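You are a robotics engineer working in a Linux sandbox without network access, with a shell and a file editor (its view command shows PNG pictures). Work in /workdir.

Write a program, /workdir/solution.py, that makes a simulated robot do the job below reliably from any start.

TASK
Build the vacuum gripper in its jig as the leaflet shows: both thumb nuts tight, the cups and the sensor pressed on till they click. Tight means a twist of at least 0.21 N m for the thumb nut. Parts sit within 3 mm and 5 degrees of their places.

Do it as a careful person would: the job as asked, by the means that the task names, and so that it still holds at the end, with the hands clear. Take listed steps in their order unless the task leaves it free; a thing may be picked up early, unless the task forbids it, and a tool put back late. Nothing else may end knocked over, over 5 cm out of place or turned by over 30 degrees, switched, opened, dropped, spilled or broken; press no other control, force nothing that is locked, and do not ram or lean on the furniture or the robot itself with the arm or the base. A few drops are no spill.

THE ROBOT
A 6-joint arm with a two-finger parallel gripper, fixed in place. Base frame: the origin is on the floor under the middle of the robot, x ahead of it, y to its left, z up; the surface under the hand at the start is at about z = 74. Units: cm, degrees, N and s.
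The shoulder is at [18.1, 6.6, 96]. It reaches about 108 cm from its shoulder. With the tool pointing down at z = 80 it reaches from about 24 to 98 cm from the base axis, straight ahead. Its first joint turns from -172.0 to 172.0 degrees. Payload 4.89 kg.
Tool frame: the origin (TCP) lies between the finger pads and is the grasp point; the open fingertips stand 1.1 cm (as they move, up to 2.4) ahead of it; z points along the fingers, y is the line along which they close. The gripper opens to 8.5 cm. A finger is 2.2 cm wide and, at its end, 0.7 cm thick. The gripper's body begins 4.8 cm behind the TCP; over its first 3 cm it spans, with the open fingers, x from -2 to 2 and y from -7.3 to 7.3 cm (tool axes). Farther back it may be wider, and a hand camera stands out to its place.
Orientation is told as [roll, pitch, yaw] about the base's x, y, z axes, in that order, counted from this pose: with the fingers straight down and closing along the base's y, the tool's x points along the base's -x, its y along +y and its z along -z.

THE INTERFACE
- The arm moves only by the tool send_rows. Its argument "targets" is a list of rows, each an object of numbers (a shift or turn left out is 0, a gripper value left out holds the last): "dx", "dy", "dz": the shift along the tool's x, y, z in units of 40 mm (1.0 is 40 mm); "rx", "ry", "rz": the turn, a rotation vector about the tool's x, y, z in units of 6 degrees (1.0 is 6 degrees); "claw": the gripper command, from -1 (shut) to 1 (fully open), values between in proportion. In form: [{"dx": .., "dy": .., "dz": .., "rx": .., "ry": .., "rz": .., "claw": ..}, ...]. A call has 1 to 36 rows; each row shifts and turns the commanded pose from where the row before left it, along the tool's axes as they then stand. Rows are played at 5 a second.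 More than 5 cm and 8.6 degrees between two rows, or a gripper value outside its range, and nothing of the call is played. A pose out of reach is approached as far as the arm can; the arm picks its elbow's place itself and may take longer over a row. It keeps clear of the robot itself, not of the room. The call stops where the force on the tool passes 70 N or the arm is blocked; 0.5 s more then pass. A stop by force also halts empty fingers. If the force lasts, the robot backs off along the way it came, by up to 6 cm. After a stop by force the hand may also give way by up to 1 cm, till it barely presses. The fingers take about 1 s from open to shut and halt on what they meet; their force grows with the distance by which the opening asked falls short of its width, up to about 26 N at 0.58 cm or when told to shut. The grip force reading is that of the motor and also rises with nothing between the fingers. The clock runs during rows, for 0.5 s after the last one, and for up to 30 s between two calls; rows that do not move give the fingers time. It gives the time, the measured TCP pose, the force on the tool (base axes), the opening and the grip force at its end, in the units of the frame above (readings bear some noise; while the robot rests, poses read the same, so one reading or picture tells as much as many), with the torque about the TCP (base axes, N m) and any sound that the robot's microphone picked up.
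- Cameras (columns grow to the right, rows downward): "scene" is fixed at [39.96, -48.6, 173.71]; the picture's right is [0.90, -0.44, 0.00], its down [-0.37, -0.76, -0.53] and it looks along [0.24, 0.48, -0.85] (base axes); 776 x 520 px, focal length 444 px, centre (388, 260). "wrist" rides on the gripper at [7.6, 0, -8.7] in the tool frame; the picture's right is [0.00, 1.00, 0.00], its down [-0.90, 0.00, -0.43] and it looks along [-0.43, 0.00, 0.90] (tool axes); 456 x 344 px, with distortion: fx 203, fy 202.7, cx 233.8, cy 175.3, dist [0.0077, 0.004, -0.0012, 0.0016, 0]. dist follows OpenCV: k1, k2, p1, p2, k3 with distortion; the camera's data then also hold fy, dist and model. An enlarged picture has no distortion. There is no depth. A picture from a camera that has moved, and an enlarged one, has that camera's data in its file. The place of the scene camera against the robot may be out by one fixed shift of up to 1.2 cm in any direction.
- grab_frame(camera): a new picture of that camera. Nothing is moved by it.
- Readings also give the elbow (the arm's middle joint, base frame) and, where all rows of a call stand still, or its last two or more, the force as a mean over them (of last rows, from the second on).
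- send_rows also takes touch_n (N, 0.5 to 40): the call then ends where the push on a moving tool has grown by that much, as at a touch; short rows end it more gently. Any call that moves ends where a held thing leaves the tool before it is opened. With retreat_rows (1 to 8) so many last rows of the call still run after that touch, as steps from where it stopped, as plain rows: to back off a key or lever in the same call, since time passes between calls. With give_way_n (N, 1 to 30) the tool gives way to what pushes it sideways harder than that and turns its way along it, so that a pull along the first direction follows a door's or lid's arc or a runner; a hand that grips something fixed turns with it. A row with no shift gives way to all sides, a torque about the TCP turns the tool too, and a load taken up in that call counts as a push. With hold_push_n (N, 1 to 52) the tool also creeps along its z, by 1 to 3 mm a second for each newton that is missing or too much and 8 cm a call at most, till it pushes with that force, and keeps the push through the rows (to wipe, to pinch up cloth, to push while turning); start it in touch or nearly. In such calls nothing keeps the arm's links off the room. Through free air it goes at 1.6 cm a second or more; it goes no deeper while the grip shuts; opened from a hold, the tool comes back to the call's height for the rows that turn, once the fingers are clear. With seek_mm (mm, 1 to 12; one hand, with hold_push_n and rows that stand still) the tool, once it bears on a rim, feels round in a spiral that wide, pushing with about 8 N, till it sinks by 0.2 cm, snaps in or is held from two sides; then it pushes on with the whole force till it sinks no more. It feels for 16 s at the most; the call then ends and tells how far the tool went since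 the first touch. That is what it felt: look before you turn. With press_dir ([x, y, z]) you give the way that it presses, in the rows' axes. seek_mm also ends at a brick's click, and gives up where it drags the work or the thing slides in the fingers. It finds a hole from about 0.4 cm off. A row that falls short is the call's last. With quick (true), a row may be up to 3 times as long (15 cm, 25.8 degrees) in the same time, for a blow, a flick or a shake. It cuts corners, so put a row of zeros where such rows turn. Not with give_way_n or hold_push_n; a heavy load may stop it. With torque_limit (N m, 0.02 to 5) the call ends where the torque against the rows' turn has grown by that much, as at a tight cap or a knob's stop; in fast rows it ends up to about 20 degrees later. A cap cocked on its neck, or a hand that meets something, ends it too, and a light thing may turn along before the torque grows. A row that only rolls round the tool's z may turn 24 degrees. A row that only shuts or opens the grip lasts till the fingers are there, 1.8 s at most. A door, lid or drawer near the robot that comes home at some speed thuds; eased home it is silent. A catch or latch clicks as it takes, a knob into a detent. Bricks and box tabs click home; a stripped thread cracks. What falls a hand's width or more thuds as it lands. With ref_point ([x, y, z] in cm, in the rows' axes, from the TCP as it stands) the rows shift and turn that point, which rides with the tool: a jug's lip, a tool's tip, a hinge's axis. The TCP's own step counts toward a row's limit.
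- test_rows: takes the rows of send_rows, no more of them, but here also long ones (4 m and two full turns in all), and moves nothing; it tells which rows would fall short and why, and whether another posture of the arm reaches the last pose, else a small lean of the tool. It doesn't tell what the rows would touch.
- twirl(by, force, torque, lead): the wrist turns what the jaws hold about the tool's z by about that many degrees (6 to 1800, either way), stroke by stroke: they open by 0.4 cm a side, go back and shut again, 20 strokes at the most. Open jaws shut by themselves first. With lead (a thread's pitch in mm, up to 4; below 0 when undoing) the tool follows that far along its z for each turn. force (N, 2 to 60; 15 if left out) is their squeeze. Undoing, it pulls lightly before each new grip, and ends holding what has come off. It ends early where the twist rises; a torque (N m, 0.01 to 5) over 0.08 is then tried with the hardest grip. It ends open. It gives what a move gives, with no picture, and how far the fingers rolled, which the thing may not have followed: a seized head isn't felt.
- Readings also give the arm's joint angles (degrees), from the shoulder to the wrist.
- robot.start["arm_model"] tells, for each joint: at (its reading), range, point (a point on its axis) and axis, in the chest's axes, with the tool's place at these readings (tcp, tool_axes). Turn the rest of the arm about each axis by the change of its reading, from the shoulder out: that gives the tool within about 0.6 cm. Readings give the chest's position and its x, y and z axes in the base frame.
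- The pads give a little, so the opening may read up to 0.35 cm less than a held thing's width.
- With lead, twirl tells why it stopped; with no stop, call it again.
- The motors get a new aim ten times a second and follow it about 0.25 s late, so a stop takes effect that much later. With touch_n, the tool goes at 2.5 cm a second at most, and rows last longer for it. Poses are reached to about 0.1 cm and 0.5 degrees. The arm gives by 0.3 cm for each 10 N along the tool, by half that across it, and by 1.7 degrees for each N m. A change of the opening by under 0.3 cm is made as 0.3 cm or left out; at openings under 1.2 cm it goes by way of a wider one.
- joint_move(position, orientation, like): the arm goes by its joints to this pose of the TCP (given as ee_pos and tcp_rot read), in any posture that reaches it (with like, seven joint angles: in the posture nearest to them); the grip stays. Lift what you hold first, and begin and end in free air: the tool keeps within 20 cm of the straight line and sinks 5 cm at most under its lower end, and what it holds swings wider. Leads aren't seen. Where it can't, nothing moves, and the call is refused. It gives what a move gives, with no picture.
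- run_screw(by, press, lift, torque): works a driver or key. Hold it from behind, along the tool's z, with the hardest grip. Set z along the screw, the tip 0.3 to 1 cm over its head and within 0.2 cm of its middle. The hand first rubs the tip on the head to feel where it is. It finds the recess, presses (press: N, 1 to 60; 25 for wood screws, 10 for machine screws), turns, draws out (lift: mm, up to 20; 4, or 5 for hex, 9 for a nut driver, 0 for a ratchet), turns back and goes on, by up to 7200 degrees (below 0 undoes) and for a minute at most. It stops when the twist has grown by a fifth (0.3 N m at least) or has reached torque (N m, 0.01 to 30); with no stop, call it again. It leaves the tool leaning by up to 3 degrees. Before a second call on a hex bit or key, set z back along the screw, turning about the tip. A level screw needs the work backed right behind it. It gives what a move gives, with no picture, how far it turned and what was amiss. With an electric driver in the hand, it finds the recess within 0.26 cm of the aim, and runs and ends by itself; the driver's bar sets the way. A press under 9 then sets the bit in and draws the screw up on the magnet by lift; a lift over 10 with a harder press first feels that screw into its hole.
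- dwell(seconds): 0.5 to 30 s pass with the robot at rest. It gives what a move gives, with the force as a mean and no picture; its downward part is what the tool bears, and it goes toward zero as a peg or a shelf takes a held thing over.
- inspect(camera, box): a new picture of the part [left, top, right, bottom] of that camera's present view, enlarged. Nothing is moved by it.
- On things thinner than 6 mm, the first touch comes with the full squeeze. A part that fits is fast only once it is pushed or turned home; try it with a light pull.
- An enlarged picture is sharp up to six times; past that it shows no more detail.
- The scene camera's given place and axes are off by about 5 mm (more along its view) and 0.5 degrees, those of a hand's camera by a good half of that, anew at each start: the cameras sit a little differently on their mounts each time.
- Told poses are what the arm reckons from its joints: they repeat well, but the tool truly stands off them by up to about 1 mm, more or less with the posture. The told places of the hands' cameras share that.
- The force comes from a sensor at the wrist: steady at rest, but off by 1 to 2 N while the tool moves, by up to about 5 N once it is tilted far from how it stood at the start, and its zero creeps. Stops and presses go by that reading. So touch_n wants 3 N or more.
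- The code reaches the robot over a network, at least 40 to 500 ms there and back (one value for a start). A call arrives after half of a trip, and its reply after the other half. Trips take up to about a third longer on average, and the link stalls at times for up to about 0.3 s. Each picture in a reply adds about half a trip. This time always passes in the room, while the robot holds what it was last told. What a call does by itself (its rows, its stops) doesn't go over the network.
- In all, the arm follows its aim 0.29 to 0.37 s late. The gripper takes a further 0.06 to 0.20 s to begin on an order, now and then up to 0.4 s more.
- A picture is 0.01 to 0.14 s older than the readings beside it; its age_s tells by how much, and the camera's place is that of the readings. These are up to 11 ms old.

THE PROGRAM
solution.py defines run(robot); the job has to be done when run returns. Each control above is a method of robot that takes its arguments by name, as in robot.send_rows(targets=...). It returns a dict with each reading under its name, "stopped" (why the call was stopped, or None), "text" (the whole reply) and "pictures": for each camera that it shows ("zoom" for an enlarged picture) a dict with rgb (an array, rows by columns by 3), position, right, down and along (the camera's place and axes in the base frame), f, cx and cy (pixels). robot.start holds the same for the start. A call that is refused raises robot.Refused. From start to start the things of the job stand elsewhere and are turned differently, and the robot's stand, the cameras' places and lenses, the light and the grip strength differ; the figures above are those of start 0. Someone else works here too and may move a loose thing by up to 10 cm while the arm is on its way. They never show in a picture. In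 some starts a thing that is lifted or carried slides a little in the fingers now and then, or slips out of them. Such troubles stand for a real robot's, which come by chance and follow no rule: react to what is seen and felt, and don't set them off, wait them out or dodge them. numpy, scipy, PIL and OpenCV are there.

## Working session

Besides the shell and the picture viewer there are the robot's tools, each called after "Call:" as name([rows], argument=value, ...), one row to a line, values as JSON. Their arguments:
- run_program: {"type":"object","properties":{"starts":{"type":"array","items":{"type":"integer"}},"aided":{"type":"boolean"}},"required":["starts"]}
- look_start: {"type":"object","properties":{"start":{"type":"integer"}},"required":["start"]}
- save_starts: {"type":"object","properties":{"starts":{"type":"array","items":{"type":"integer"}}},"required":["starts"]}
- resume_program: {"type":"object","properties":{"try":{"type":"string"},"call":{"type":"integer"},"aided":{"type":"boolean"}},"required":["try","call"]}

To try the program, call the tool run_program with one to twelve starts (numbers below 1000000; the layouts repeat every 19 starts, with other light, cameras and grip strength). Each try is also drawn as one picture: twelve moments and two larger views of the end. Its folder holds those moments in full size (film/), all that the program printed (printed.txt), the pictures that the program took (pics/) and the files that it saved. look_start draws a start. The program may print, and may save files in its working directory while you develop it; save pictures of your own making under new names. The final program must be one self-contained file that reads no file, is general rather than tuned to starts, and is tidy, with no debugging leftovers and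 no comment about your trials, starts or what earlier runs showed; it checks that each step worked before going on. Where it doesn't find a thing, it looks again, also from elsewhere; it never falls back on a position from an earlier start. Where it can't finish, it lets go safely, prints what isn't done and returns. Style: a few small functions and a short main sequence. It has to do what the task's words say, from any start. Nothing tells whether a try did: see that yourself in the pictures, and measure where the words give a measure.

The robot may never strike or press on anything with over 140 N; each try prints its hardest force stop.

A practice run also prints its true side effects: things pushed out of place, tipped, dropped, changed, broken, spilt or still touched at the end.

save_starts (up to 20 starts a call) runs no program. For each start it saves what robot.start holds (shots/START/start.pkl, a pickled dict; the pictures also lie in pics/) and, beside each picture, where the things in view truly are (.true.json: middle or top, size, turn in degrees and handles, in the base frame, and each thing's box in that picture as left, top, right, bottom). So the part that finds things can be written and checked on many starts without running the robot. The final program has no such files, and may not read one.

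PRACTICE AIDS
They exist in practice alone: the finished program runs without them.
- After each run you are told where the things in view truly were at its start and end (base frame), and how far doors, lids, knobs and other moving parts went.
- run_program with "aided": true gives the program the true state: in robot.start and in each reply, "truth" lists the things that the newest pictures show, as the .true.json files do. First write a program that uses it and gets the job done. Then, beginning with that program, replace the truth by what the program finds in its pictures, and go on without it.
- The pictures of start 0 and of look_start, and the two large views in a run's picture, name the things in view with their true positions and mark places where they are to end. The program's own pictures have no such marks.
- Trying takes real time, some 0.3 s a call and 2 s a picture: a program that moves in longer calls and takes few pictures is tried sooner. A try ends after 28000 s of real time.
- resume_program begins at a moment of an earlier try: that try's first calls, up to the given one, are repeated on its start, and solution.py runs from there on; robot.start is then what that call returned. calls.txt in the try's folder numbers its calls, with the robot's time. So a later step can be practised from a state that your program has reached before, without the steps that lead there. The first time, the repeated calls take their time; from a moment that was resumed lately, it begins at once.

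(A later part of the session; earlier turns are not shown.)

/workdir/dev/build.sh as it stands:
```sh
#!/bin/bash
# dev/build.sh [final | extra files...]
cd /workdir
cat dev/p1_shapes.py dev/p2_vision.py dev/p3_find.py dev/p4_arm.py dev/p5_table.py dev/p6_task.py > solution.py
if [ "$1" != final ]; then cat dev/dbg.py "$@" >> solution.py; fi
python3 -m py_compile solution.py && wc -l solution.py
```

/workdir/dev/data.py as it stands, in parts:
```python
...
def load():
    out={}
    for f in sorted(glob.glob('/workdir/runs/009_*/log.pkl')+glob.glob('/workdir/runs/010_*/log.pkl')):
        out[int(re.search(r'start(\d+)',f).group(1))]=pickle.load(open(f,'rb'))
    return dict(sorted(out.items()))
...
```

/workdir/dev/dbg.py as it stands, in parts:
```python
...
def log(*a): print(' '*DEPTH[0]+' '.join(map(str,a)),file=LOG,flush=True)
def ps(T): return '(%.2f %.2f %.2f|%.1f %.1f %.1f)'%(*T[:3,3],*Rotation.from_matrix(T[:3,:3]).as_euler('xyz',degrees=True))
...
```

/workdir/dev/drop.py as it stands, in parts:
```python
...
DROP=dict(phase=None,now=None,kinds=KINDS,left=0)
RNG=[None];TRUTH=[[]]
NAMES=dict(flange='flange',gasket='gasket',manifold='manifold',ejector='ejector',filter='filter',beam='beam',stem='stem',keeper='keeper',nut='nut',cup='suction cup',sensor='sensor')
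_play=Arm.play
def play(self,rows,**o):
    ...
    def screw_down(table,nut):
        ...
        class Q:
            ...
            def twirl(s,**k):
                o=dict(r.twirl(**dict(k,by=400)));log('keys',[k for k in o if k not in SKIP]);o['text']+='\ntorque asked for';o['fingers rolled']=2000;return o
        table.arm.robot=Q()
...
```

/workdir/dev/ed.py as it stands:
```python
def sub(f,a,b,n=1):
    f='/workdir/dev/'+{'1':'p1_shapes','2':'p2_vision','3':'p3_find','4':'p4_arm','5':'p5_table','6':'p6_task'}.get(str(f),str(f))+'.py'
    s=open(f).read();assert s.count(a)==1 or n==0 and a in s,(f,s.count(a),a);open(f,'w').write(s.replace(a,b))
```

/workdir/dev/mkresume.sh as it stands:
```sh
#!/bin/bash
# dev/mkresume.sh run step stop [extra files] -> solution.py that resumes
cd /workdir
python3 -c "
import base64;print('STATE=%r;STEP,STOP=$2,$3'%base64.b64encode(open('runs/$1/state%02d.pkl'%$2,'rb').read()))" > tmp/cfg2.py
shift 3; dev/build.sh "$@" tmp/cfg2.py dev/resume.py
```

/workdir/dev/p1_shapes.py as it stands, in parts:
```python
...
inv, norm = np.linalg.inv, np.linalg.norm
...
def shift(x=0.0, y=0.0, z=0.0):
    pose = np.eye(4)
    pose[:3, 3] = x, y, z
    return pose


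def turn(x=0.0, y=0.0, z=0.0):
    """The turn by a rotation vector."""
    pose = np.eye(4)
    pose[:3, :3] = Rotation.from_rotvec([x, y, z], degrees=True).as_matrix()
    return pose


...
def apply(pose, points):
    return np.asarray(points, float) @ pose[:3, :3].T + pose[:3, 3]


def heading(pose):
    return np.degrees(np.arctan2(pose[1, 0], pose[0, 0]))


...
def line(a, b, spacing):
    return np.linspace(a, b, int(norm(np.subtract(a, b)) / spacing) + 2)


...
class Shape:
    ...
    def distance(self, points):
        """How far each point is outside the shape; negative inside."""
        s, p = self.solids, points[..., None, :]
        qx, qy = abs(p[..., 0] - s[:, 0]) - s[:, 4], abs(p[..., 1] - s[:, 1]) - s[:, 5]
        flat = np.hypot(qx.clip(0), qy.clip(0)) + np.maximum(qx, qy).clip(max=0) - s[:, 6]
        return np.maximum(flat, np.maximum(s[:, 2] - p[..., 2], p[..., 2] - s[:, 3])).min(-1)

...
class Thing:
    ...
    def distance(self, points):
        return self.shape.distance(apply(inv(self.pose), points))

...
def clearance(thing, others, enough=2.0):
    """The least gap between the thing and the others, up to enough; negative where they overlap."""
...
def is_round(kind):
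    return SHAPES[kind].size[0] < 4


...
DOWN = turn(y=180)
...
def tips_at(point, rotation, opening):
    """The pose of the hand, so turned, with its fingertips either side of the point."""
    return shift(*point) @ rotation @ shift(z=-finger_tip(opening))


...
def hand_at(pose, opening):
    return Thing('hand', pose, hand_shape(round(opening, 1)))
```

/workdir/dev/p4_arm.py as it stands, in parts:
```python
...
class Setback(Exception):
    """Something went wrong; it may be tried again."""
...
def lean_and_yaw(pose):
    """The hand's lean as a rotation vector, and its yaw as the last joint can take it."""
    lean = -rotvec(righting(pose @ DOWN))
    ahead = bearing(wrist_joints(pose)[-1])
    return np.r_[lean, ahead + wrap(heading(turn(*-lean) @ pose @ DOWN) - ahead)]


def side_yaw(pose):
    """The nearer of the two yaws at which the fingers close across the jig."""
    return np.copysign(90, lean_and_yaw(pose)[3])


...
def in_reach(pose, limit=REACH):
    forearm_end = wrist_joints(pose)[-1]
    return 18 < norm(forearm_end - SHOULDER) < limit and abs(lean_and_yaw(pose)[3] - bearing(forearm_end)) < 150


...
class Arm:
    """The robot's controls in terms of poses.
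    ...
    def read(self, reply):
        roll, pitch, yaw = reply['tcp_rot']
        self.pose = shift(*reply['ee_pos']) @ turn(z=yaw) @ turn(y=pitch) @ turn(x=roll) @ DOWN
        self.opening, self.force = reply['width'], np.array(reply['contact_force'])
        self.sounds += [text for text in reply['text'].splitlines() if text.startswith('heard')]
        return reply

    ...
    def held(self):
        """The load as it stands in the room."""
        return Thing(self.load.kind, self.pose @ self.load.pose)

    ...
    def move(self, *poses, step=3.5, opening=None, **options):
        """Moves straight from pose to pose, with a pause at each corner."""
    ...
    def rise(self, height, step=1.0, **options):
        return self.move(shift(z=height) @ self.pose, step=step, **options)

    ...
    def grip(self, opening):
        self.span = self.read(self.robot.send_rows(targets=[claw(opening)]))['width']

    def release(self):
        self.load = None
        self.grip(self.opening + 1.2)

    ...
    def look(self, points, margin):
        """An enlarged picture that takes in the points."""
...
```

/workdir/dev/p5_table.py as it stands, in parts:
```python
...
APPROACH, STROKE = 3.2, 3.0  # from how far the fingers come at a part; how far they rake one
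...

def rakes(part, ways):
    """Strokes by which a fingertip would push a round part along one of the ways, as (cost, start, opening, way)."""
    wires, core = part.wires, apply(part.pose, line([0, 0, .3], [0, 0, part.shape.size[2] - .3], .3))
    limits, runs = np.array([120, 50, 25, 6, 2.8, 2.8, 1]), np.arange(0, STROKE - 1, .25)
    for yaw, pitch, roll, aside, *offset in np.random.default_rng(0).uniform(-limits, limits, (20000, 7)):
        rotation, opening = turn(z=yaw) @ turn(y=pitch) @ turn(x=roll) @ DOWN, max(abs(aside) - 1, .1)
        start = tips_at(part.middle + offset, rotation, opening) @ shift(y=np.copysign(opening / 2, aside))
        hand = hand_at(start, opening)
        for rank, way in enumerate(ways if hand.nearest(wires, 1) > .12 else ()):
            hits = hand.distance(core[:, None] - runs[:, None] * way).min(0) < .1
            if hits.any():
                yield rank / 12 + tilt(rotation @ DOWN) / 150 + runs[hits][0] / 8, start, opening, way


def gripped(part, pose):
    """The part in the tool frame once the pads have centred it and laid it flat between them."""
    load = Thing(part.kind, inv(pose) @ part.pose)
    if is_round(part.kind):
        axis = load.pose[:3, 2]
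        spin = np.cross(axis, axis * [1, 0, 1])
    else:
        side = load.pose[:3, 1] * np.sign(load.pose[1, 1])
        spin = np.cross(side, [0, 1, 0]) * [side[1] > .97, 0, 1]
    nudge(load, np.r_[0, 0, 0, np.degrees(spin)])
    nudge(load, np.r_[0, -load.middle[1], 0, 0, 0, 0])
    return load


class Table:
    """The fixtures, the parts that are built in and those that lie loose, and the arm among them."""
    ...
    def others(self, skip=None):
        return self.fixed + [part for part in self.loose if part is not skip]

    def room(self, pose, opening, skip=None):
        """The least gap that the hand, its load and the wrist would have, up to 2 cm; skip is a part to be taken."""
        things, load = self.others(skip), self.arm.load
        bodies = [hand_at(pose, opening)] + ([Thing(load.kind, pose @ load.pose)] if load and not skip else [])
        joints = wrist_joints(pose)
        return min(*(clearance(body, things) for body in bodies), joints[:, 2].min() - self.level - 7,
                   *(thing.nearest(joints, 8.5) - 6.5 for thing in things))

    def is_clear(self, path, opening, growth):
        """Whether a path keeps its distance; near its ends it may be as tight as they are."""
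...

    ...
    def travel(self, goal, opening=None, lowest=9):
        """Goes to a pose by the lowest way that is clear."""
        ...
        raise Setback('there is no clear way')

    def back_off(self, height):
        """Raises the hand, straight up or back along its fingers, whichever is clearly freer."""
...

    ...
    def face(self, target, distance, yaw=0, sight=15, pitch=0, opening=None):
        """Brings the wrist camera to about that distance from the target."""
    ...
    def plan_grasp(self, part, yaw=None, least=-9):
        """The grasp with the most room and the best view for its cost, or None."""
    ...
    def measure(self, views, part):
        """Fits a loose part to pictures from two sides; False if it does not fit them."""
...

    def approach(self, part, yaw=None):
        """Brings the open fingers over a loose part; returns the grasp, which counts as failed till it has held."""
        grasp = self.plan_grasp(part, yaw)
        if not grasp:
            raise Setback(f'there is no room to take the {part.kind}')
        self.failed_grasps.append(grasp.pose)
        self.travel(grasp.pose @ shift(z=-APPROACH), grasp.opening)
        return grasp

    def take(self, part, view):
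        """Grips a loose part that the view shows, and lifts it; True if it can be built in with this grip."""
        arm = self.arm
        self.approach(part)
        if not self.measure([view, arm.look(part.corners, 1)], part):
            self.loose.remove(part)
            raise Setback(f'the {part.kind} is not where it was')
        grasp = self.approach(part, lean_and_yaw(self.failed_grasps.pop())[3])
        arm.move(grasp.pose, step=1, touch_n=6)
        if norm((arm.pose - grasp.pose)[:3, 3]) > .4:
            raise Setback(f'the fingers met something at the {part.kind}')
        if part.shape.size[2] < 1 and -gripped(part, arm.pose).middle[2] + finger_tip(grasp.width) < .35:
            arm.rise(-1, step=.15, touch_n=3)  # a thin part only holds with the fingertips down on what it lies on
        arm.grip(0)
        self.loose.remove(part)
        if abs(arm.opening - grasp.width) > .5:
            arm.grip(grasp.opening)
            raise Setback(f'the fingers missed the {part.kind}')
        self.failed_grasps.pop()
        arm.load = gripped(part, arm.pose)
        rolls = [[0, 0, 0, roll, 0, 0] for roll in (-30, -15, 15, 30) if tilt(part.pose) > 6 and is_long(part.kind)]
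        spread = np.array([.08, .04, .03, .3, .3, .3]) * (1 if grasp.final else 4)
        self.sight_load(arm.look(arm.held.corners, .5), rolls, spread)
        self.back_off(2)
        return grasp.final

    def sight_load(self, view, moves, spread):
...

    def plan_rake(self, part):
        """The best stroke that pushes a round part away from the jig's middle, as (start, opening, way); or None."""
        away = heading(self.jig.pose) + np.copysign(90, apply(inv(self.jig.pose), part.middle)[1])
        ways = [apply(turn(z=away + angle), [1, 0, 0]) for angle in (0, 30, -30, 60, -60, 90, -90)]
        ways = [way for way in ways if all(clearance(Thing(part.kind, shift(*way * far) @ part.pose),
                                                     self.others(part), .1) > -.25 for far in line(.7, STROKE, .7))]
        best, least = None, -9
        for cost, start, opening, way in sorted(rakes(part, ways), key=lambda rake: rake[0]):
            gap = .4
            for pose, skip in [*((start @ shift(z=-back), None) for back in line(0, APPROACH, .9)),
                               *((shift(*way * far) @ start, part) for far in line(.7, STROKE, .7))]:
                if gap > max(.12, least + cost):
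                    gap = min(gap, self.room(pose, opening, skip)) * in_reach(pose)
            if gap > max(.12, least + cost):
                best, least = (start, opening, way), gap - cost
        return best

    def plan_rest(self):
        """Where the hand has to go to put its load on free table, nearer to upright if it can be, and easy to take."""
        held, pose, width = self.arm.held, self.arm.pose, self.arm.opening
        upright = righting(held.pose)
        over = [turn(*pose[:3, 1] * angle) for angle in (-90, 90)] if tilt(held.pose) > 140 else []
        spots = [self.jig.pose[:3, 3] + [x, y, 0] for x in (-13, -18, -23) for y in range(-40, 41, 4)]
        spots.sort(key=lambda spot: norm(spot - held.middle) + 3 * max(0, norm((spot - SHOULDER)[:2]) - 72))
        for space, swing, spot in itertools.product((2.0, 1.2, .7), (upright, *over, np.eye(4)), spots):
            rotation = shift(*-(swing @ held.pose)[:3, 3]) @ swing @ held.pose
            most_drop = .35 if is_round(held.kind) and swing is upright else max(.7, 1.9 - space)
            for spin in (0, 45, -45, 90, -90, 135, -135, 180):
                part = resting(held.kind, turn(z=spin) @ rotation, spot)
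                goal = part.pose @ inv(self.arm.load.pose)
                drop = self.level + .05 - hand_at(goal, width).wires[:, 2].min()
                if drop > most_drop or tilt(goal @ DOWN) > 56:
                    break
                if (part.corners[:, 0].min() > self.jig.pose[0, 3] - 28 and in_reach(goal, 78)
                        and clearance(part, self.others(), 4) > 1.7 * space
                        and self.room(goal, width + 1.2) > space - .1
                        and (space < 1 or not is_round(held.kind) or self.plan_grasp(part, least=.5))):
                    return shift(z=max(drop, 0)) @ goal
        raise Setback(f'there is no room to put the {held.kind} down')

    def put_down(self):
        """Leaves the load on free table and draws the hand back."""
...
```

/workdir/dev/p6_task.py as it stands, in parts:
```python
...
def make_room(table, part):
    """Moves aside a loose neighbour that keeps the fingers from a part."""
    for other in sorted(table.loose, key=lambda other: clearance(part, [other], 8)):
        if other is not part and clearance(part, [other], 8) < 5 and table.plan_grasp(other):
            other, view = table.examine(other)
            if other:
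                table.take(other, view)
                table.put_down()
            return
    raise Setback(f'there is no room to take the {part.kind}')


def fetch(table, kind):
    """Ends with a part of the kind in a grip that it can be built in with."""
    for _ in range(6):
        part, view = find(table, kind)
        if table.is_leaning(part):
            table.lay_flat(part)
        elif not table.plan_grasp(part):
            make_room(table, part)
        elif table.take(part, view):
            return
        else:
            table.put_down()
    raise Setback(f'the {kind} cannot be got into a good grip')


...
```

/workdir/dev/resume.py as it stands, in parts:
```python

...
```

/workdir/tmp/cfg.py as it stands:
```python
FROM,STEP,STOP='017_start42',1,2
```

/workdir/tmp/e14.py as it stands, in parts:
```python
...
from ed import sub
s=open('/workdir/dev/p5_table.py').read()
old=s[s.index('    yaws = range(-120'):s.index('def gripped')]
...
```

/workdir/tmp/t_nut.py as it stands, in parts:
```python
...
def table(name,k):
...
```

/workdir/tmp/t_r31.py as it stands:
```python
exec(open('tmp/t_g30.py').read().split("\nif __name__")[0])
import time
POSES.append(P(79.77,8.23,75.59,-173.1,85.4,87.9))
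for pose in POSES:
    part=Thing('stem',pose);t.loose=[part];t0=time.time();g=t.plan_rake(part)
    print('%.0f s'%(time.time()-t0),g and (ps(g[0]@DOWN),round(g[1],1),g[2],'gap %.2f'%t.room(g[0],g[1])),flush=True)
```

```bash
cd /workdir && python3 - <<'E'
import re
f='dev/p5_table.py';s=open(f).read()
a=s.index('def rakes(part, ways):');b=s.index('def gripped(part, pose):')
s=s[:a]+'''def rakes(part, way, across, side):
    """Poses and openings with one fingertip just behind a round part, for pushing it along the way.

    The hand keeps about to the yaw across, and leans to the given side."""
    wires, runs = part.wires, np.arange(0, 4, .15)
    core = apply(part.pose, line([0, 0, .4], [0, 0, part.shape.size[2] - .4], .5))
    for yaw, pitch, aside in itertools.product((0, 30, -30, 90, -90), (0, 10, 20, 30, 40, 50), (0, 2, -2, 3, -3)):
        rotation, opening = turn(z=across + yaw) @ turn(y=side * pitch) @ DOWN, max(2 * abs(aside) - .7, .1)
        for point, depth in itertools.product(sorted(core, key=lambda point: norm(point - part.middle)), (.25, -.1)):
            pose = tips_at(point + [0, 0, 1.1 * abs(rotation[2, 0]) - depth], rotation, opening) @ shift(y=aside)
            free = hand_at(pose, opening).distance(wires + runs[:, None, None] * way).min(1) > .3
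            if free.any():
                yield shift(*-way * runs[free][0]) @ pose, opening


'''+s[b:]
a=s.index('    def plan_rake(self, part):');b=s.index('    def plan_rest(self):')
s=s[:a]+'''    def plan_rake(self, part):
        """A clear stroke that pushes a round part away from the jig's middle, as (start, end, opening); or None."""
        across, side = heading(self.jig.pose) - 90, -np.copysign(1, apply(inv(self.jig.pose), part.middle)[1])
        for margin, angle in itertools.product((.3, .12), (0, 30, -30, 60, -60, 90, -90)):
            way = apply(turn(z=across + angle), [side, 0, 0])
            slides = [shift(*way * far) for far in line(.7, STROKE, .7)]
            if all(clearance(Thing(part.kind, slide @ part.pose), self.others(part), .1) > -.25 for slide in slides):
                for start, opening in rakes(part, way, across, side):
                    path = [(start @ shift(z=-back), None) for back in line(0, APPROACH, .9)]
                    path += [(slide @ start, part) for slide in slides]
                    if all(in_reach(pose) and self.room(pose, opening, skip) > margin for pose, skip in path):
                        return start, slides[-1] @ start, opening

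'''+s[b:]
open(f,'w').write(s)
E
sed -i "s/round(g\[1\],1),g\[2\],'gap %.2f'%t.room(g\[0\],g\[1\])/round(g[2],1),(g[1]-g[0])[:3,3],'gap %.2f'%t.room(g[0],g[2])/" tmp/t_r31.py; python3 tmp/t_r31.py
```

```text
3 s ('(79.47 6.96 78.50|0.0 -50.0 -0.1)', 3.3, array([-3.  ,  0.01,  0.  ]), 'gap 0.32')
3 s ('(79.21 7.31 78.68|0.0 -40.0 -0.1)', 5.3, array([-3.  ,  0.01,  0.  ]), 'gap 0.36')
73 s ('(79.77 6.80 78.62|0.0 -50.0 -0.1)', 3.3, array([-3.  ,  0.01,  0.  ]), 'gap 0.26')
3 s ('(80.07 7.46 77.49|0.0 -50.0 -0.1)', 3.3, array([-3.  ,  0.01,  0.  ]), 'gap 0.34')
```

```bash
cd /workdir && python3 - <<'E'
import sys;sys.path.insert(0,'dev')
from ed import sub
f='dev/p5_table.py';s=open(f).read()
a=s.index('    def approach(self, part, yaw=None):');b=s.index('        arm.move(grasp.pose, step=1, touch_n=6)')
s=s[:a]+'''    def approach(self, grasp):
        """Brings the open fingers over a loose part; the grasp counts as failed till it has held."""
        self.failed_grasps.append(grasp.pose)
        self.travel(grasp.pose @ shift(z=-APPROACH), grasp.opening)

    def size_up(self, part, view):
        """Measures a loose part in the view and in a second picture; returns the best grasp, or None."""
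        grasp = self.plan_grasp(part)
        if grasp:
            self.approach(grasp)
        else:
            self.face(part.middle, 18, side_yaw(self.arm.pose), 30)
        if not self.measure([view, self.arm.look(part.corners, 1)], part):
            self.loose.remove(part)
            raise Setback(f'the {part.kind} is not where it was')
        return self.plan_grasp(part, lean_and_yaw(self.failed_grasps.pop())[3] if grasp else None)

    def take(self, part, grasp):
        """Grips a loose part and lifts it."""
        arm = self.arm
        self.approach(grasp)
'''+s[b:]
open(f,'w').write(s)
sub(5,'''        self.back_off(2)
        return grasp.final
''','''        self.back_off(2)
''')
sub(5,'''    def plan_rake(self, part):
        """A clear stroke that pushes a round part away from the jig's middle, as (start, end, opening); or None."""
''','''    def plan_rake(self, part):
        """A clear stroke that pushes a round part away from the jig's middle line: start, end and opening."""
''')
sub(5,'''                        return start, slides[-1] @ start, opening

''','''                        return start, slides[-1] @ start, opening
        raise Setback(f'there is no room to get at the {part.kind}')

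    def rake_out(self, part):
        start, end, opening = self.plan_rake(part)
        self.travel(start @ shift(z=-APPROACH), opening)
        self.arm.move(start, end, step=.4, touch_n=8)
        self.back_off(APPROACH)

''')
sub(6,'''    """Moves aside a loose neighbour that keeps the fingers from a part."""''','''    """Moves aside a loose neighbour that keeps the fingers from a part, or else rakes the part out."""''')
sub(6,'''            if other:
                table.take(other, view)
                table.put_down()
            return
    raise Setback(f'there is no room to take the {part.kind}')
''','''            if other and (grasp := table.size_up(other, view)):
                table.take(other, grasp)
                table.put_down()
            return
    if not is_round(part.kind):
        raise Setback(f'there is no room to take the {part.kind}')
    table.rake_out(part)
''')
sub(6,'''        elif not table.plan_grasp(part):
            make_room(table, part)
        elif table.take(part, view):
            return
        else:
            table.put_down()
''','''        elif grasp := table.size_up(part, view):
            table.take(part, grasp)
            if grasp.final:
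                return
            table.put_down()
        else:
            make_room(table, part)
''')
E
tail -32 dev/dbg.py; awk 'length>120' dev/p*.py
```

```text
        old=thing.pose;r=f(views,thing,*a,**k)
        import sys
        who=sys._getframe(1).f_code.co_name
        if who not in('identify','<lambda>','find_jig','fit_again'):
            a=a[name=='fit_again':];others=a[1] if len(a)>1 else ();axes=a[3] if len(a)>3 else np.eye(4)
            d=inv(axes)[:3,:3]@(thing.middle-apply(old,thing.shape.middle));q=inv(axes)[:3,:3]@rotvec(thing.pose@inv(old))
            log('fit',who,thing.kind,'%.2f'%r,'d',d,q.round(1),ps(thing.pose),draw(views[-1],[(thing,others)],who+'_'+thing.kind))
        return r
    globals()[name]=g
wrapfit('fit');wrapfit('fit_again')
QUIET=[0]
_upd=Table.update
def update(self,view):
    old=list(self.loose);_upd(self,view);new=[p for p in self.loose if p not in old]
    log('update',draw(view,[(p,[]) for p in new],'update'),'+',sh(new),'-',sh([p for p in old if p not in self.loose and not any(q.kind==p.kind and norm(q.middle-p.middle)<.6 for q in new)]))
Table.update=update
for n in('survey','calibrate','examine','take','put_down','scan_jig','lay_flat'): trace(Table,n)
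for n in('plan_grasp','plan_rest'): trace(Table,n,True)
for n in('do','line_up','lower','press_home','screw_down','seen_at_seat','finish_in_place','press_top','square_up','recover'): trace(None,n)
trace(None,'height',True);trace(None,'shows_paint',True);trace(None,'is_upside_down',True);trace(None,'make_room')
_cal=Table.calibrate
def calibrate(self,s):
    _cal(self,s);log('corr',ps(self.arm.correction),'jig',ps(self.jig.pose),'leaflet',ps(self.fixtures[-1].pose));[log(sh(p)) for p in self.loose]
Table.calibrate=calibrate
_do=do
def do(table,step):
    pickle.dump(dict(call=NC[0],corr=table.arm.correction,mount=table.arm.mount,level=table.level,stack=table.stack,done=table.done,**{k:[(t.kind,t.pose,t.merit) for t in getattr(table,k)] for k in('fixtures','loose')}),open('state%02d.pkl'%table.done,'wb'))
    return _do(table,step)
_sw=Table.sight_whole
def sight_whole(self):
    _sw(self);t='cups x %s jig %s'%(np.array([self.seat(c)[0,3] for c in(STEPS[-5],STEPS[-2])]),np.array([apply(self.jig.pose,[x,0,0])[0] for x in(-12,12)]));log(t);print(t)
Table.sight_whole=sight_whole
```

```bash
cd /workdir && sed -i "s/for n in('survey','calibrate','examine','take',/for n in('survey','calibrate','examine','size_up','rake_out','take',/" dev/dbg.py; dev/mkresume.sh 029_start107 10 12
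```

```text
1708 solution.py
```

Call:
resume_program(try="029_start107", call=272)

```text
start 107: the program ran to its end; ended at 657 s after 130 calls; force stops 0; side effects: none; picture: runs/032_start107/film.png
truly, at the start (base frame, cm): arm flange middle [53.8, 18.5, 78.5], turned -109.0 degrees; flat gasket middle [77.5, 34.0, 75.2], turned -89.0 degrees; vacuum manifold middle [74.9, 47.8, 75.3], turned 17.0 degrees; gripper beam middle [91.6, 13.1, 74.6], turned 86.0 degrees; keeper strip middle [93.5, -28.6, 75.3], turned -87.0 degrees; ejector cartridge middle [72.9, -38.9, 75.6], turned 135.0 degrees; filter cartridge middle [51.7, -23.6, 75.6], turned 100.0 degrees; ejector cartridge middle [80.7, -45.2, 75.6], turned -155.0 degrees; cup stem middle [65.0, 2.6, 76.2], turned -39.0 degrees; cup stem middle [69.8, -16.8, 76.2], turned -86.0 degrees; cup stem middle [63.7, -23.5, 76.2], turned 158.0 degrees; cup stem middle [74.7, -23.9, 76.2], turned 30.0 degrees; thumb nut middle [72.6, -1.5, 74.7], turned -145.0 degrees; thumb nut middle [84.9, 35.7, 74.7], turned -6.0 degrees; suction cup middle [87.0, -19.8, 75.2], turned -95.0 degrees; suction cup middle [80.8, -49.3, 75.2], turned -172.0 degrees
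truly, at the end (base frame, cm): arm flange middle [82.0, -3.0, 79.5], turned -90.0 degrees; flat gasket middle [82.0, -2.9, 77.5], turned -90.0 degrees; vacuum manifold middle [82.1, -3.0, 79.0], turned 90.0 degrees; gripper beam middle [82.1, -3.0, 80.9], turned 91.0 degrees; keeper strip middle [82.1, -3.0, 82.1], turned -89.0 degrees; filter cartridge middle [82.1, -3.0, 79.8], turned -169.0 degrees; cup stem middle [81.9, 9.0, 82.8], turned 79.0 degrees; cup stem middle [82.2, -11.3, 82.8], turned 5.0 degrees; cup stem middle [82.2, -15.1, 82.8], turned -111.0 degrees; cup stem middle [82.0, 5.1, 82.8], turned -158.0 degrees; thumb nut middle [72.6, -1.5, 74.7], turned -145.0 degrees; thumb nut middle [84.9, 35.7, 74.7], turned -6.0 degrees; suction cup middle [87.0, -19.8, 75.2], turned -95.0 degrees; suction cup middle [80.8, -49.3, 75.2], turned -172.0 degrees; suction cup middle [81.2, -20.7, 75.2], turned -174.0 degrees; suction cup middle [64.5, -10.2, 75.2], turned 98.0 degrees
Trying again: the stem slipped.
Trying again: the stem slipped.
ok
```

```bash
cd /workdir && cut -c1-170 runs/032_start107/log.txt | grep -v -E "fit_propped|shows_paint|sight_stack|> seen_at_seat" | sed -n '11,52p'; echo ...;  cut -c1-170 runs/032_start107/log.txt | tail -32
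```

```text
  fit seen_at_seat stem 0.15 d [ 0.05 -0.03 -0.13] [ 0.  0. -0.] (81.95 8.92 80.40|0.0 -0.0 90.7) d005
< finish_in_place False
> do  stem@12 t470 r17
 > examine  stem(78.06 7.22 76.71|180.0 85.0 110.1) m1.37 0 t470 r18
  . 9 (80.77 5.25 88.77|0.3 -0.0 0.1) F[-0.3  0.6 -0.7] w8.51 t474.4 
  update d008 + stem(77.88 7.18 76.18|5.0 87.5 -61.8) m1.52 - 
 < examine stem(77.88 7.18 76.18|5.0 87.5 -61.8) m1.52 
 > size_up  stem(77.88 7.18 76.18|5.0 87.5 -61.8) m1.52  t474 r22
  . 11 (75.98 5.07 82.80|-0.2 -11.8 4.0) F[-0.9 -0.2  0. ] w8.51 t477.7 
  fit measure stem 0.80 d [ 0.12  0.06 -0.27] [ 0.6 -9.4 -1.3] (78.06 7.08 75.57|8.4 78.1 -59.7) d009
 > make_room  stem(78.06 7.08 75.57|8.4 78.1 -59.7) m1.52 t478 r28
  > rake_out  stem(78.06 7.08 75.57|8.4 78.1 -59.7) m1.52 t478 r28
   . 13 (77.14 4.49 80.74|-0.0 -49.8 -0.1) F[-0.6 -1.  -0.2] w0.00 t483.5 
   . 14 (76.59 4.54 78.64|0.5 -50.2 -0.4) F[-0.5 -1.  -0.8] w0.00 t487.7 
   . 15 (76.61 4.51 81.81|0.5 -50.2 -0.5) F[-1.6 -1.1  0.1] w0.00 t489.0 
 > examine  stem(78.06 7.08 75.57|8.4 78.1 -59.7) m1.52 0 t489 r39
  . 16 (77.39 5.02 88.36|1.0 -16.1 -0.2) F[-0.1 -0.2 -0.4] w0.00 t491.3 
  update d010 +  - 
  . 18 (80.08 3.07 96.91|-0.4 0.1 -59.9) F[-0.2  0.1  0.4] w8.48 t494.2 
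  update d011 + stem(71.14 5.49 74.81|180.0 85.0 121.8) m1.48 - 
 < examine None 
 < plan_grasp G(72.25 3.69 76.46|0.0 -0.0 -58.2) o2.5 False s0.20
 > examine  stem(71.14 5.49 74.81|180.0 85.0 121.8) m1.48 -58.24 t494 r46
  . 20 (73.40 2.00 86.83|0.2 -0.1 -58.3) F[0.3 0.8 0.1] w8.48 t496.7 
  update d012 + nut(72.59 -1.49 73.94|-0.0 -0.0 -0.0) m2.05 stem(71.19 5.49 74.81|180.0 85.0 120.5) m1.59 - 
 < examine stem(71.19 5.49 74.81|180.0 85.0 120.5) m1.59 
 > size_up  stem(71.19 5.49 74.81|180.0 85.0 120.5) m1.59  t497 r49
  < plan_grasp G(72.26 3.67 76.46|0.0 -0.0 -59.5) o2.5 False s0.20
  . 22 (72.23 3.67 79.72|0.1 -0.0 -59.2) F[-0.2  1.1 -0.6] w2.53 t499.2 
  fit measure stem 0.80 d [-0.05  0.03 -0.07] [-2.3 -1.3 -1.1] (71.22 5.44 74.79|160.0 83.3 99.5) d013
  < plan_grasp G(71.95 4.16 76.69|-0.0 -20.0 -60.3) o2.5 False s0.19
 < size_up G(71.95 4.16 76.69|-0.0 -20.0 -60.3) o2.5 False s0.19
 > take  stem(71.22 5.44 74.79|160.0 83.3 99.5) m1.59 G(71.95 4.16 76.69|-0.0 -20.0 -60.3) o2.5 False s0.19 t499 r52
  . 24 (71.45 5.07 79.63|-0.2 -20.0 -60.5) F[-0.1 -0.2 -1.2] w2.53 t501.2 
  . 25 (71.95 4.14 76.69|0.2 -19.9 -60.1) F[-0.3  0.3 -0.9] w2.53 t503.1 
  . 26 (71.95 4.14 76.72|0.3 -19.9 -60.1) F[0.  0.1 0.1] w1.20 t504.4 
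  fit sight_load stem 0.88 d [-0.04  0.03 -0.02] [-0.  -0.9 -0.1] (71.25 5.42 74.79|156.5 84.1 96.5) d014
  . 28 (71.97 4.17 78.69|0.2 -19.9 -60.1) F[-0.7  0.1 -1.1] w1.20 t505.7 
 > put_down  t506 r59
   < plan_grasp G(69.63 3.86 76.60|0.0 40.0 -59.9) o2.5 False s1.20
  < plan_rest (68.60 5.56 76.77|179.8 19.9 119.9)
  . 29 (68.54 5.58 78.74|0.2 -19.9 -60.1) F[-0.5 -0.6 -1.4] w1.20 t506.8 
...
 > line_up  keeper@0 t635 r191
  . 113 (92.89 2.17 82.04|0.2 -0.5 -88.9) F[ 0.5  0.5 -0.8] w2.80 t638.2 
  . 114 (81.94 2.00 89.02|-0.0 -0.8 -88.9) F[ 0.4  0.  -1. ] w2.80 t640.3 
  fit sight_load keeper 0.94 d [ 0.   -0.01  0.04] [-0.  -0.4 -0. ] (82.05 -2.98 86.86|-0.0 0.6 91.1) d045
  fit sight_stack stack 0.69 d [ 0.    0.01 -0.  ] [ 0. -0.  0.] (82.07 -3.02 73.94|-0.0 -0.0 91.0) d046
  . 116 (82.08 1.91 87.44|0.3 -0.5 -88.9) F[ 1.3  0.6 -1.7] w2.80 t642.7 
  . 117 (81.88 1.98 87.41|0.0 -0.0 -88.9) F[-0.1  1.3 -0.7] w2.80 t643.6 
  . 118 (81.97 1.88 87.49|-0.4 -0.3 -89.4) F[ 0.   0.4 -1.2] w2.80 t644.4 
  . 119 (82.00 1.98 87.41|0.2 -0.2 -88.9) F[ 0.1  0.5 -1.9] w2.80 t645.3 
 > lower  keeper@0 t645 r205
  < height 3.77
  . 120 (82.00 1.97 86.00|0.2 -0.6 -88.9) F[ 0.2  0.7 -1. ] w2.80 t647.3 ['stopped in row 7: TOUCH']
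  < height 2.39
  . 121 (82.01 1.94 85.57|-0.1 -0.8 -89.0) F[-1.2  1.   3.2] w2.80 t648.5 
  < height 1.98
  . 122 (82.00 1.94 85.59|0.3 -0.6 -89.0) F[0.1 1.6 0.5] w2.80 t649.4 
  < height 1.98
  < height 1.98
  < height 1.98
  . 123 (81.96 1.99 83.91|0.2 0.2 -89.1) F[-0.3  0.   1.5] w2.80 t651.3 
  < height 0.23
  < height 0.23
  < height 0.23
 . 124 (81.96 1.99 83.88|0.2 -0.4 -88.8) F[ 0.1  0.9 -0.3] w4.03 t652.3 
 . 125 (82.01 1.95 87.87|0.2 -0.3 -88.8) F[ 0.5 -0.3 -0.1] w4.03 t653.6 
 > seen_at_seat  keeper@0 True t654 r222
  . 126 (82.11 -2.98 89.61|0.0 0.1 -89.9) F[ 0.5 -0.3 -0.7] w4.03 t654.6 
  fit sight_stack stack 0.82 d [-0.01 -0.06 -0.  ] [ 0.   0.  -0.5] (82.06 -3.08 73.94|-0.0 -0.0 90.5) d047
  fit seen_at_seat keeper 0.88 d [ 0.01 -0.04 -0.09] [0.1 0.  0.1] (82.07 -3.12 81.35|0.0 -0.1 90.6) d048
  < shows_paint 1.00
 < seen_at_seat keeper(82.07 -3.12 81.35|0.0 -0.1 90.6) m0.00
. 128 (82.09 -2.90 103.89|-0.1 -0.0 -89.9) F[ 0.6  0.6 -1.2] w4.03 t657.4 
```

```bash
cd /workdir; python3 - <<'E'
s=open('dev/drop.py').read()
a=s.index('_play=Arm.play');b=s.index('_do2=do')
s=s[:a]+'''_carry=Table.carry
def carry(self,goal):
    _carry(self,goal);arm=self.arm;r=RNG[0]
    if DROP['left']:
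        for _ in range(50):
            g=self.stack@shift(r.uniform(-2,2),r.choice([-1,-1,1,1,1])*r.uniform(2.2,4),r.uniform(-4,0))@inv(self.stack)@goal
            if in_reach(g) and self.room(g,arm.opening+1.5)>.3 and self.is_clear([goal,g],arm.opening,.05): break
        else: g=goal
        arm.move(g);kind=arm.load.kind;arm.release();DROP['left']-=1;log('DROPPED',kind,ps(arm.pose@DOWN))
        arm.rise(2);arm.grip(0);DROP['kind']=kind;raise Setback('test drop')
Table.carry=carry
def choose(): pass
'''+s[b:]
s=s.replace("o['fingers rolled']=2000","o['fingers rolled']=2200")
open('dev/drop2.py','w').write(s)
E
echo "KINDS=('ejector','filter','stem','nut','cup','sensor');SEED=5;STOP=19;TIMES=1;QUICK_NUT=True" > tmp/cfg.py; dev/build.sh tmp/cfg.py dev/drop2.py
```

```text
1744 solution.py
```

Call:
run_program(starts=[2,3,4,6], aided=true)

```text
start 2: the program ran to its end; ended at 3484 s after 1358 calls; force stops 0; side effects: none; picture: runs/033_start2/film.png
truly, at the start (base frame, cm): arm flange middle [53.0, -1.5, 78.5], turned 167.0 degrees; flat gasket middle [63.0, 18.5, 75.2], turned -90.0 degrees; vacuum manifold middle [67.6, 4.7, 75.3], turned -41.0 degrees; gripper beam middle [79.4, 8.9, 74.6], turned 92.0 degrees; keeper strip middle [80.0, -38.4, 75.3], turned -87.0 degrees; ejector cartridge middle [57.8, -34.9, 75.6], turned 23.0 degrees; filter cartridge middle [73.4, -27.0, 75.6], turned 135.0 degrees; ejector cartridge middle [46.7, -36.8, 75.6], turned -47.0 degrees; cup stem middle [46.5, -41.3, 76.2], turned -68.0 degrees; cup stem middle [59.3, -65.2, 76.2], turned -88.0 degrees; cup stem middle [82.5, -20.3, 76.2], turned -45.0 degrees; cup stem middle [45.6, -20.1, 76.2], turned 37.0 degrees; thumb nut middle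 [82.4, 29.2, 74.7], turned -57.0 degrees; thumb nut middle [67.9, 29.3, 74.7], turned 140.0 degrees; suction cup middle [74.4, -62.7, 75.2], turned 35.0 degrees; suction cup middle [57.5, -12.2, 75.2], turned -63.0 degrees
truly, at the end (base frame, cm): arm flange middle [67.0, -18.0, 79.5], turned 90.0 degrees; flat gasket middle [67.0, -18.1, 77.5], turned -90.0 degrees; vacuum manifold middle [67.1, -18.1, 79.0], turned -90.0 degrees; gripper beam middle [67.0, -18.1, 80.9], turned 89.0 degrees; keeper strip middle [67.1, -18.1, 81.8], turned -90.0 degrees; cup stem middle [69.2, -7.5, 77.0], turned 98.0 degrees; cup stem middle [66.9, -26.3, 82.8], turned 2.0 degrees; cup stem middle [67.1, -9.9, 82.8], turned 80.0 degrees; cup stem middle [66.9, -30.1, 82.8], turned 124.0 degrees; thumb nut middle [67.0, -14.6, 83.3], turned 75.0 degrees; thumb nut middle [67.0, -21.4, 83.3], turned 149.0 degrees; suction cup middle [67.1, -9.9, 85.4], turned 60.0 degrees; suction cup middle [66.9, -26.3, 85.4], turned -139.0 degrees; suction cup middle [66.9, -30.1, 85.4], turned 131.0 degrees; suction cup middle [67.1, -6.2, 83.3], turned -10.0 degrees; part sensor middle [67.1, -18.1, 83.2], turned 59.0 degrees
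Trying again: the flange slipped.
Trying again: test drop.
Trying again: test drop.
Trying again: test drop.
Trying again: test drop.
Trying again: test drop.
Trying again: test drop.
Trying again: the stem slipped.
Trying again: the stem slipped.
Trying again: test drop.
Trying again: test drop.
Trying again: test drop.
Trying again: test drop.
Trying again: test drop.
Trying again: test drop.
Trying again: test drop.
Trying again: the cup did not click.
Trying again: the cup is not where it was.
Trying again: there is no room to get at the cup.
Trying again: the cup is not where it was.
Trying again: the fingers missed the cup.
Trying again: there is no clear way.
Trying again: the fingers missed the cup.
Trying again: there is no room to get at the cup.
Trying again: the cup is not where it was.
Trying again: the cup is not where it was.
Trying again: the cup is not where it was.
Trying again: the cup did not click.
Trying again: the cup did not click.
Trying again: test drop.
cups x [66.85 67.15] jig [66.93 67.01]
The gripper is built.

start 3: the program ran to its end; ended at 2319 s after 1118 calls; force stops 0; side effects: none; picture: runs/033_start3/film.png
truly, at the start (base frame, cm): arm flange middle [77.7, 42.9, 78.5], turned 19.0 degrees; flat gasket middle [68.0, 28.5, 75.2], turned -90.0 degrees; vacuum manifold middle [44.7, 11.3, 75.3], turned -110.0 degrees; gripper beam middle [91.9, 21.5, 74.6], turned -106.0 degrees; keeper strip middle [83.6, -28.2, 75.3], turned -81.0 degrees; ejector cartridge middle [52.9, -9.1, 75.6], turned -90.0 degrees; filter cartridge middle [61.8, -45.6, 75.6], turned 84.0 degrees; ejector cartridge middle [55.6, -35.1, 75.6], turned -120.0 degrees; cup stem middle [73.9, -55.5, 76.2], turned 96.0 degrees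; cup stem middle [57.7, -47.5, 76.2], turned 133.0 degrees; cup stem middle [72.1, -41.6, 76.2], turned -80.0 degrees; cup stem middle [57.0, -30.0, 76.2], turned -18.0 degrees; thumb nut middle [62.4, 0.5, 74.7], turned -109.0 degrees; thumb nut middle [52.7, 1.7, 74.7], turned -126.0 degrees; suction cup middle [44.5, -33.7, 75.2], turned -70.0 degrees; suction cup middle [60.1, -17.8, 75.2], turned -24.0 degrees
truly, at the end (base frame, cm): arm flange middle [72.0, -8.0, 79.5], turned 90.0 degrees; vacuum manifold middle [71.9, -8.0, 79.0], turned -90.0 degrees; gripper beam middle [72.0, -7.9, 80.9], turned -90.0 degrees; keeper strip middle [71.9, -8.1, 81.8], turned -90.0 degrees; filter cartridge middle [68.9, -8.7, 77.6], turned 158.0 degrees; cup stem middle [72.0, -20.0, 82.8], turned -173.0 degrees; cup stem middle [72.0, 4.0, 82.8], turned 73.0 degrees; cup stem middle [72.0, -16.2, 82.8], turned 11.0 degrees; cup stem middle [72.0, 0.2, 82.8], turned 165.0 degrees; thumb nut middle [88.5, -12.8, 75.2], turned -31.0 degrees; thumb nut middle [72.0, -11.4, 83.3], turned -114.0 degrees; suction cup middle [72.0, 4.0, 85.4], turned -70.0 degrees; suction cup middle [72.0, 0.2, 85.4], turned -101.0 degrees; suction cup middle [72.0, -20.0, 85.4], turned 100.0 degrees; suction cup middle [72.0, -16.2, 85.4], turned -75.0 degrees; part sensor middle [71.9, -8.1, 83.2], turned -61.0 degrees
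Trying again: test drop.
Trying again: test drop.
Trying again: test drop.
Trying again: the fingers missed the ejector.
Trying again: the beam is not where it was.
Trying again: test drop.
Trying again: test drop.
Trying again: test drop.
Trying again: test drop.
Trying again: test drop.
Trying again: test drop.
Trying again: test drop.
Trying again: test drop.
Trying again: test drop.
Trying again: test drop.
cups x [71.98 72.02] jig [71.99 72.05]
The gripper is built.

start 4: the program ran to its end; ended at 2618 s after 1406 calls; force stops 0; side effects: none; picture: runs/033_start4/film.png
truly, at the start (base frame, cm): arm flange middle [63.8, 5.2, 78.5], turned 8.0 degrees; flat gasket middle [73.2, 48.3, 75.2], turned -93.0 degrees; vacuum manifold middle [51.5, 10.6, 75.3], turned -78.0 degrees; gripper beam middle [86.4, 37.5, 74.6], turned -175.0 degrees; keeper strip middle [89.8, -9.7, 75.3], turned -89.0 degrees; ejector cartridge middle [61.0, -26.7, 75.6], turned -106.0 degrees; filter cartridge middle [85.5, -1.5, 75.6], turned 70.0 degrees; ejector cartridge middle [85.5, 22.6, 75.6], turned -141.0 degrees; cup stem middle [91.7, 7.5, 76.2], turned -163.0 degrees; cup stem middle [67.1, -8.0, 76.2], turned 168.0 degrees; cup stem middle [58.0, -8.6, 76.2], turned -4.0 degrees; cup stem middle [59.8, -20.8, 76.2], turned 105.0 degrees; thumb nut middle [82.6, 49.5, 74.7], turned -171.0 degrees; thumb nut middle [62.6, 39.2, 74.7], turned 34.0 degrees; suction cup middle [65.6, -24.8, 75.2], turned -71.0 degrees; suction cup middle [53.4, -0.4, 75.2], turned -2.0 degrees
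truly, at the end (base frame, cm): arm flange middle [77.0, 12.0, 79.5], turned 90.0 degrees; flat gasket middle [77.0, 12.0, 77.5], turned -90.0 degrees; vacuum manifold middle [77.0, 12.1, 79.0], turned -91.0 degrees; gripper beam middle [77.0, 12.1, 80.9], turned -91.0 degrees; keeper strip middle [77.0, 12.1, 81.8], turned -91.0 degrees; cup stem middle [79.7, 23.8, 75.5], turned -179.0 degrees; cup stem middle [76.8, 0.1, 82.8], turned -103.0 degrees; cup stem middle [77.2, 20.3, 82.8], turned 148.0 degrees; cup stem middle [76.9, 3.8, 82.8], turned 23.0 degrees; thumb nut middle [77.0, 15.4, 83.3], turned -103.0 degrees; thumb nut middle [77.0, 8.6, 83.3], turned 32.0 degrees; suction cup middle [77.2, 20.3, 85.4], turned -65.0 degrees; suction cup middle [76.8, 0.1, 85.4], turned 87.0 degrees; suction cup middle [76.9, 3.8, 85.4], turned -72.0 degrees; suction cup middle [77.3, 24.1, 83.3], turned -82.0 degrees; part sensor middle [69.0, 13.3, 75.6], turned 13.0 degrees
Trying again: test drop.
Trying again: test drop.
Trying again: test drop.
Trying again: the ejector is not where it was.
Trying again: the fingers missed the ejector.
Trying again: test drop.
Trying again: test drop.
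Trying again: test drop.
Trying again: test drop.
Trying again: test drop.
Trying again: the nut slipped.
Trying again: test drop.
Trying again: test drop.
Trying again: test drop.
Trying again: test drop.
Trying again: the cup did not click.
Trying again: the cup did not click.
Trying again: there is no room to get at the cup.
Trying again: the cup is not where it was.
Trying again: the cup did not click.
Trying again: the cup is not where it was.
Trying again: the cup did not click.
Trying again: the cup is not where it was.
Trying again: the cup did not click.
Trying again: the cup has slid in the fingers.
Trying again: the cup did not click.
Trying again: the fingers missed the cup.
Trying again: the cup is not where it was.
Trying again: test drop.
cups x [76.79 77.24] jig [77.04 77.03]
cups x [76.8  77.21] jig [77. 77.]
cups x [76.84 77.24] jig [77.05 77.05]
The gripper is built.

start 6: the program ran to its end; ended at 2156 s after 1159 calls; force stops 0; side effects: none; picture: runs/033_start6/film.png
truly, at the start (base frame, cm): arm flange middle [72.8, 8.6, 78.5], turned -119.0 degrees; flat gasket middle [78.0, 33.5, 75.2], turned -90.0 degrees; vacuum manifold middle [68.6, 20.8, 75.3], turned 145.0 degrees; gripper beam middle [89.5, 18.3, 74.6], turned -78.0 degrees; keeper strip middle [94.9, -23.8, 75.3], turned -96.0 degrees; ejector cartridge middle [69.2, -12.0, 75.6], turned 103.0 degrees; filter cartridge middle [64.5, -24.7, 75.6], turned 31.0 degrees; ejector cartridge middle [59.8, -21.2, 75.6], turned 25.0 degrees; cup stem middle [75.9, -28.9, 76.2], turned 15.0 degrees; cup stem middle [71.1, -20.2, 76.2], turned 166.0 degrees; cup stem middle [62.3, -13.3, 76.2], turned 154.0 degrees; cup stem middle [79.3, -43.6, 76.2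], turned -162.0 degrees; thumb nut middle [81.0, 46.9, 74.7], turned 79.0 degrees; thumb nut middle [79.1, 22.7, 74.7], turned -45.0 degrees; suction cup middle [64.9, -6.3, 75.2], turned -135.0 degrees; suction cup middle [64.3, -0.7, 75.2], turned -78.0 degrees
truly, at the end (base frame, cm): arm flange middle [82.0, -3.0, 79.5], turned -90.0 degrees; flat gasket middle [82.0, -2.9, 77.5], turned -90.0 degrees; vacuum manifold middle [82.0, -2.9, 79.0], turned 91.0 degrees; gripper beam middle [81.9, -3.0, 80.9], turned -90.0 degrees; keeper strip middle [82.0, -2.9, 81.8], turned -90.0 degrees; cup stem middle [81.9, 5.2, 82.8], turned -19.0 degrees; cup stem middle [82.0, -11.2, 82.8], turned 123.0 degrees; cup stem middle [82.0, -15.0, 82.8], turned -117.0 degrees; cup stem middle [81.9, 9.0, 82.8], turned 154.0 degrees; thumb nut middle [82.0, -6.4, 83.3], turned 78.0 degrees; thumb nut middle [82.0, 0.4, 83.3], turned -127.0 degrees; suction cup middle [82.0, -15.0, 85.4], turned 160.0 degrees; suction cup middle [81.9, 9.0, 85.4], turned 48.0 degrees; suction cup middle [81.9, 5.2, 85.4], turned 168.0 degrees; suction cup middle [82.0, -11.2, 85.4], turned -66.0 degrees; part sensor middle [82.0, -2.9, 83.2], turned -102.0 degrees
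Trying again: test drop.
Trying again: test drop.
Trying again: the fingers missed the filter.
Trying again: the filter slipped.
Trying again: the ejector is not where it was.
Trying again: test drop.
Trying again: test drop.
Trying again: test drop.
Trying again: test drop.
Trying again: test drop.
Trying again: test drop.
Trying again: test drop.
Trying again: test drop.
Trying again: test drop.
Trying again: test drop.
Trying again: test drop.
Trying again: test drop.
cups x [81.93 81.94] jig [81.91 82.  ]
The gripper is built.
```

```bash
cd /workdir; dev/build.sh; for s in 2 3 4 6; do echo == $s; grep -n -E "^> do|< finish_in_place True|RESULT|> rake_out|!!" runs/033_start$s/log.txt | grep -v "test drop" | cut -c1-90 | sed -E 's/ +/ /g; s/ t[0-9]+ r[0-9]+//; s/Setback//; s/\(.*\|.*\)//' | awk '/> do/{printf "\n"} {printf "%s; ",$0}' | sed -E 's/[0-9]+: ?RESULT ok [a-z@0-9.-]+ 0;//' ; done
```

```text
1689 solution.py
== 2

83:> do flange@0; 104: !! line_up ('the flange slipped');  
164:> do gasket@0;  
208:> do manifold@0;  
249:> do ejector@-1.7;  
341:> do filter@0;  
482:> do ejector@1.7;  
597:> do beam@0;  
641:> do stem@-12;  
733:> do stem@-8.2;  
851:> do stem@8.2; 924: !! put_down ('the stem slipped'); 1016: !! take ('the stem slipped');  
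1080:> do stem@12; 1290:!! do Defeat('no stem is to be found'); 1291:RESULT FAILED stem@12 no stem is to be found; 
1293:> do keeper@0;  
1338:> do nut@-3.4;  
1482:> do nut@3.4;  
1677:> do cup@-12;  
1801:> do cup@-8.2;  
1971:> do cup@8.2;  
2143:> do cup@12; 2246: !! press_home ('the cup did not click'); 2282: !! size_up ('the cup is not where it was'); 2327: > rake_out cup m1.26; 2328: !! rake_out ('there is no room to get at the cup'); 2371: !! size_up ('the cup is not where it was'); 2431: !! take ('the fingers missed the cup'); 2479: !! take ('there is no clear way'); 2540: !! take ('the fingers missed the cup'); 2576: > rake_out cup m1.53; 2577: !! rake_out ('there is no room to get at the cup'); 2618: !! size_up ('the cup is not where it was'); 2649: !! size_up ('the cup is not where it was'); 2680: !! size_up ('the cup is not where it was'); 2763: !! press_home ('the cup did not click'); 2820: !! press_home ('the cup did not click'); 2821:!! do Defeat('the cup could not be built in'); 2822:RESULT FAILED cup@12 the cup could not be built in; 
2824:> do sensor@0;  == 3

67:> do flange@0;  
107:> do gasket@0;  
150:> do manifold@0;  
194:> do ejector@-1.7;  
297:> do filter@0; 498:!! do Defeat('no filter is to be found'); 499:RESULT FAILED filter@0 no filter is to be found; 
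501:> do ejector@1.7; 625: !! take ('the fingers missed the ejector');  
739:> do beam@0; 750: !! size_up ('the beam is not where it was');  
812:> do stem@-12;  
905:> do stem@-8.2;  
995:> do stem@8.2;  
1163:> do stem@12;  
1348:> do keeper@0;  
1388:> do nut@-3.4;  
1532:> do nut@3.4; 1638:!! do Defeat('no nut is to be found'); 1639:RESULT FAILED nut@3.4 no nut is to be found; 
1641:> do cup@-12;  
1752:> do cup@-8.2;  
1841:> do cup@8.2;  
2005:> do cup@12;  
2144:> do sensor@0;  == 4

85:> do flange@0;  
124:> do gasket@0;  
167:> do manifold@0;  
209:> do ejector@-1.7;  
299:> do filter@0;  
416:> do ejector@1.7; 500: !! size_up ('the ejector is not where it was'); 540: !! take ('the fingers missed the ejector');  
652:> do beam@0;  
692:> do stem@-12;  
784:> do stem@-8.2;  
902:> do stem@8.2;  
1038:> do stem@12; 1150:!! do Defeat('no stem is to be found'); 1151:RESULT FAILED stem@12 no stem is to be found; 
1153:> do keeper@0;  
1196:> do nut@-3.4;  
1304:> do nut@3.4; 1454: !! line_up ('the nut slipped');  
1522:> do cup@-12;  
1623:> do cup@-8.2;  
1738:> do cup@8.2;  
1853:> do cup@12; 2010: !! press_home ('the cup did not click'); 2092: !! press_home ('the cup did not click'); 2137: > rake_out cup m1.32; 2138: !! rake_out ('there is no room to get at the cup'); 2171: !! size_up ('the cup is not where it was'); 2256: !! press_home ('the cup did not click'); 2298: !! size_up ('the cup is not where it was'); 2381: !! press_home ('the cup did not click'); 2426: !! size_up ('the cup is not where it was'); 2507: !! press_home ('the cup did not click'); 2577: !! line_up ('the cup has slid in the fingers'); 2633: !! press_home ('the cup did not click'); 2674: !! take ('the fingers missed the cup'); 2710: !! size_up ('the cup is not where it was'); 2711:!! do Defeat('the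 cup could not be built in'); 2712:RESULT FAILED cup@12 the cup could not be built in; 
2714:> do sensor@0; 2822:!! do Defeat('no sensor is to be found'); 2823:RESULT FAILED sensor@0 no sensor is to be found; == 6

85:> do flange@0;  
126:> do gasket@0;  
173:> do manifold@0;  
215:> do ejector@-1.7;  
309:> do filter@0; 379: !! take ('the fingers missed the filter'); 422: !! put_down ('the filter slipped');  
513:> do ejector@1.7; 524: !! size_up ('the ejector is not where it was');  
736:> do beam@0;  
779:> do stem@-12;  
872:> do stem@-8.2;  
1022:> do stem@8.2;  
1167:> do stem@12;  
1365:> do keeper@0;  
1408:> do nut@-3.4;  
1510:> do nut@3.4;  
1657:> do cup@-12;  
1746:> do cup@-8.2;  
1861:> do cup@8.2;  
2091:> do cup@12;  
2250:> do sensor@0;  
```

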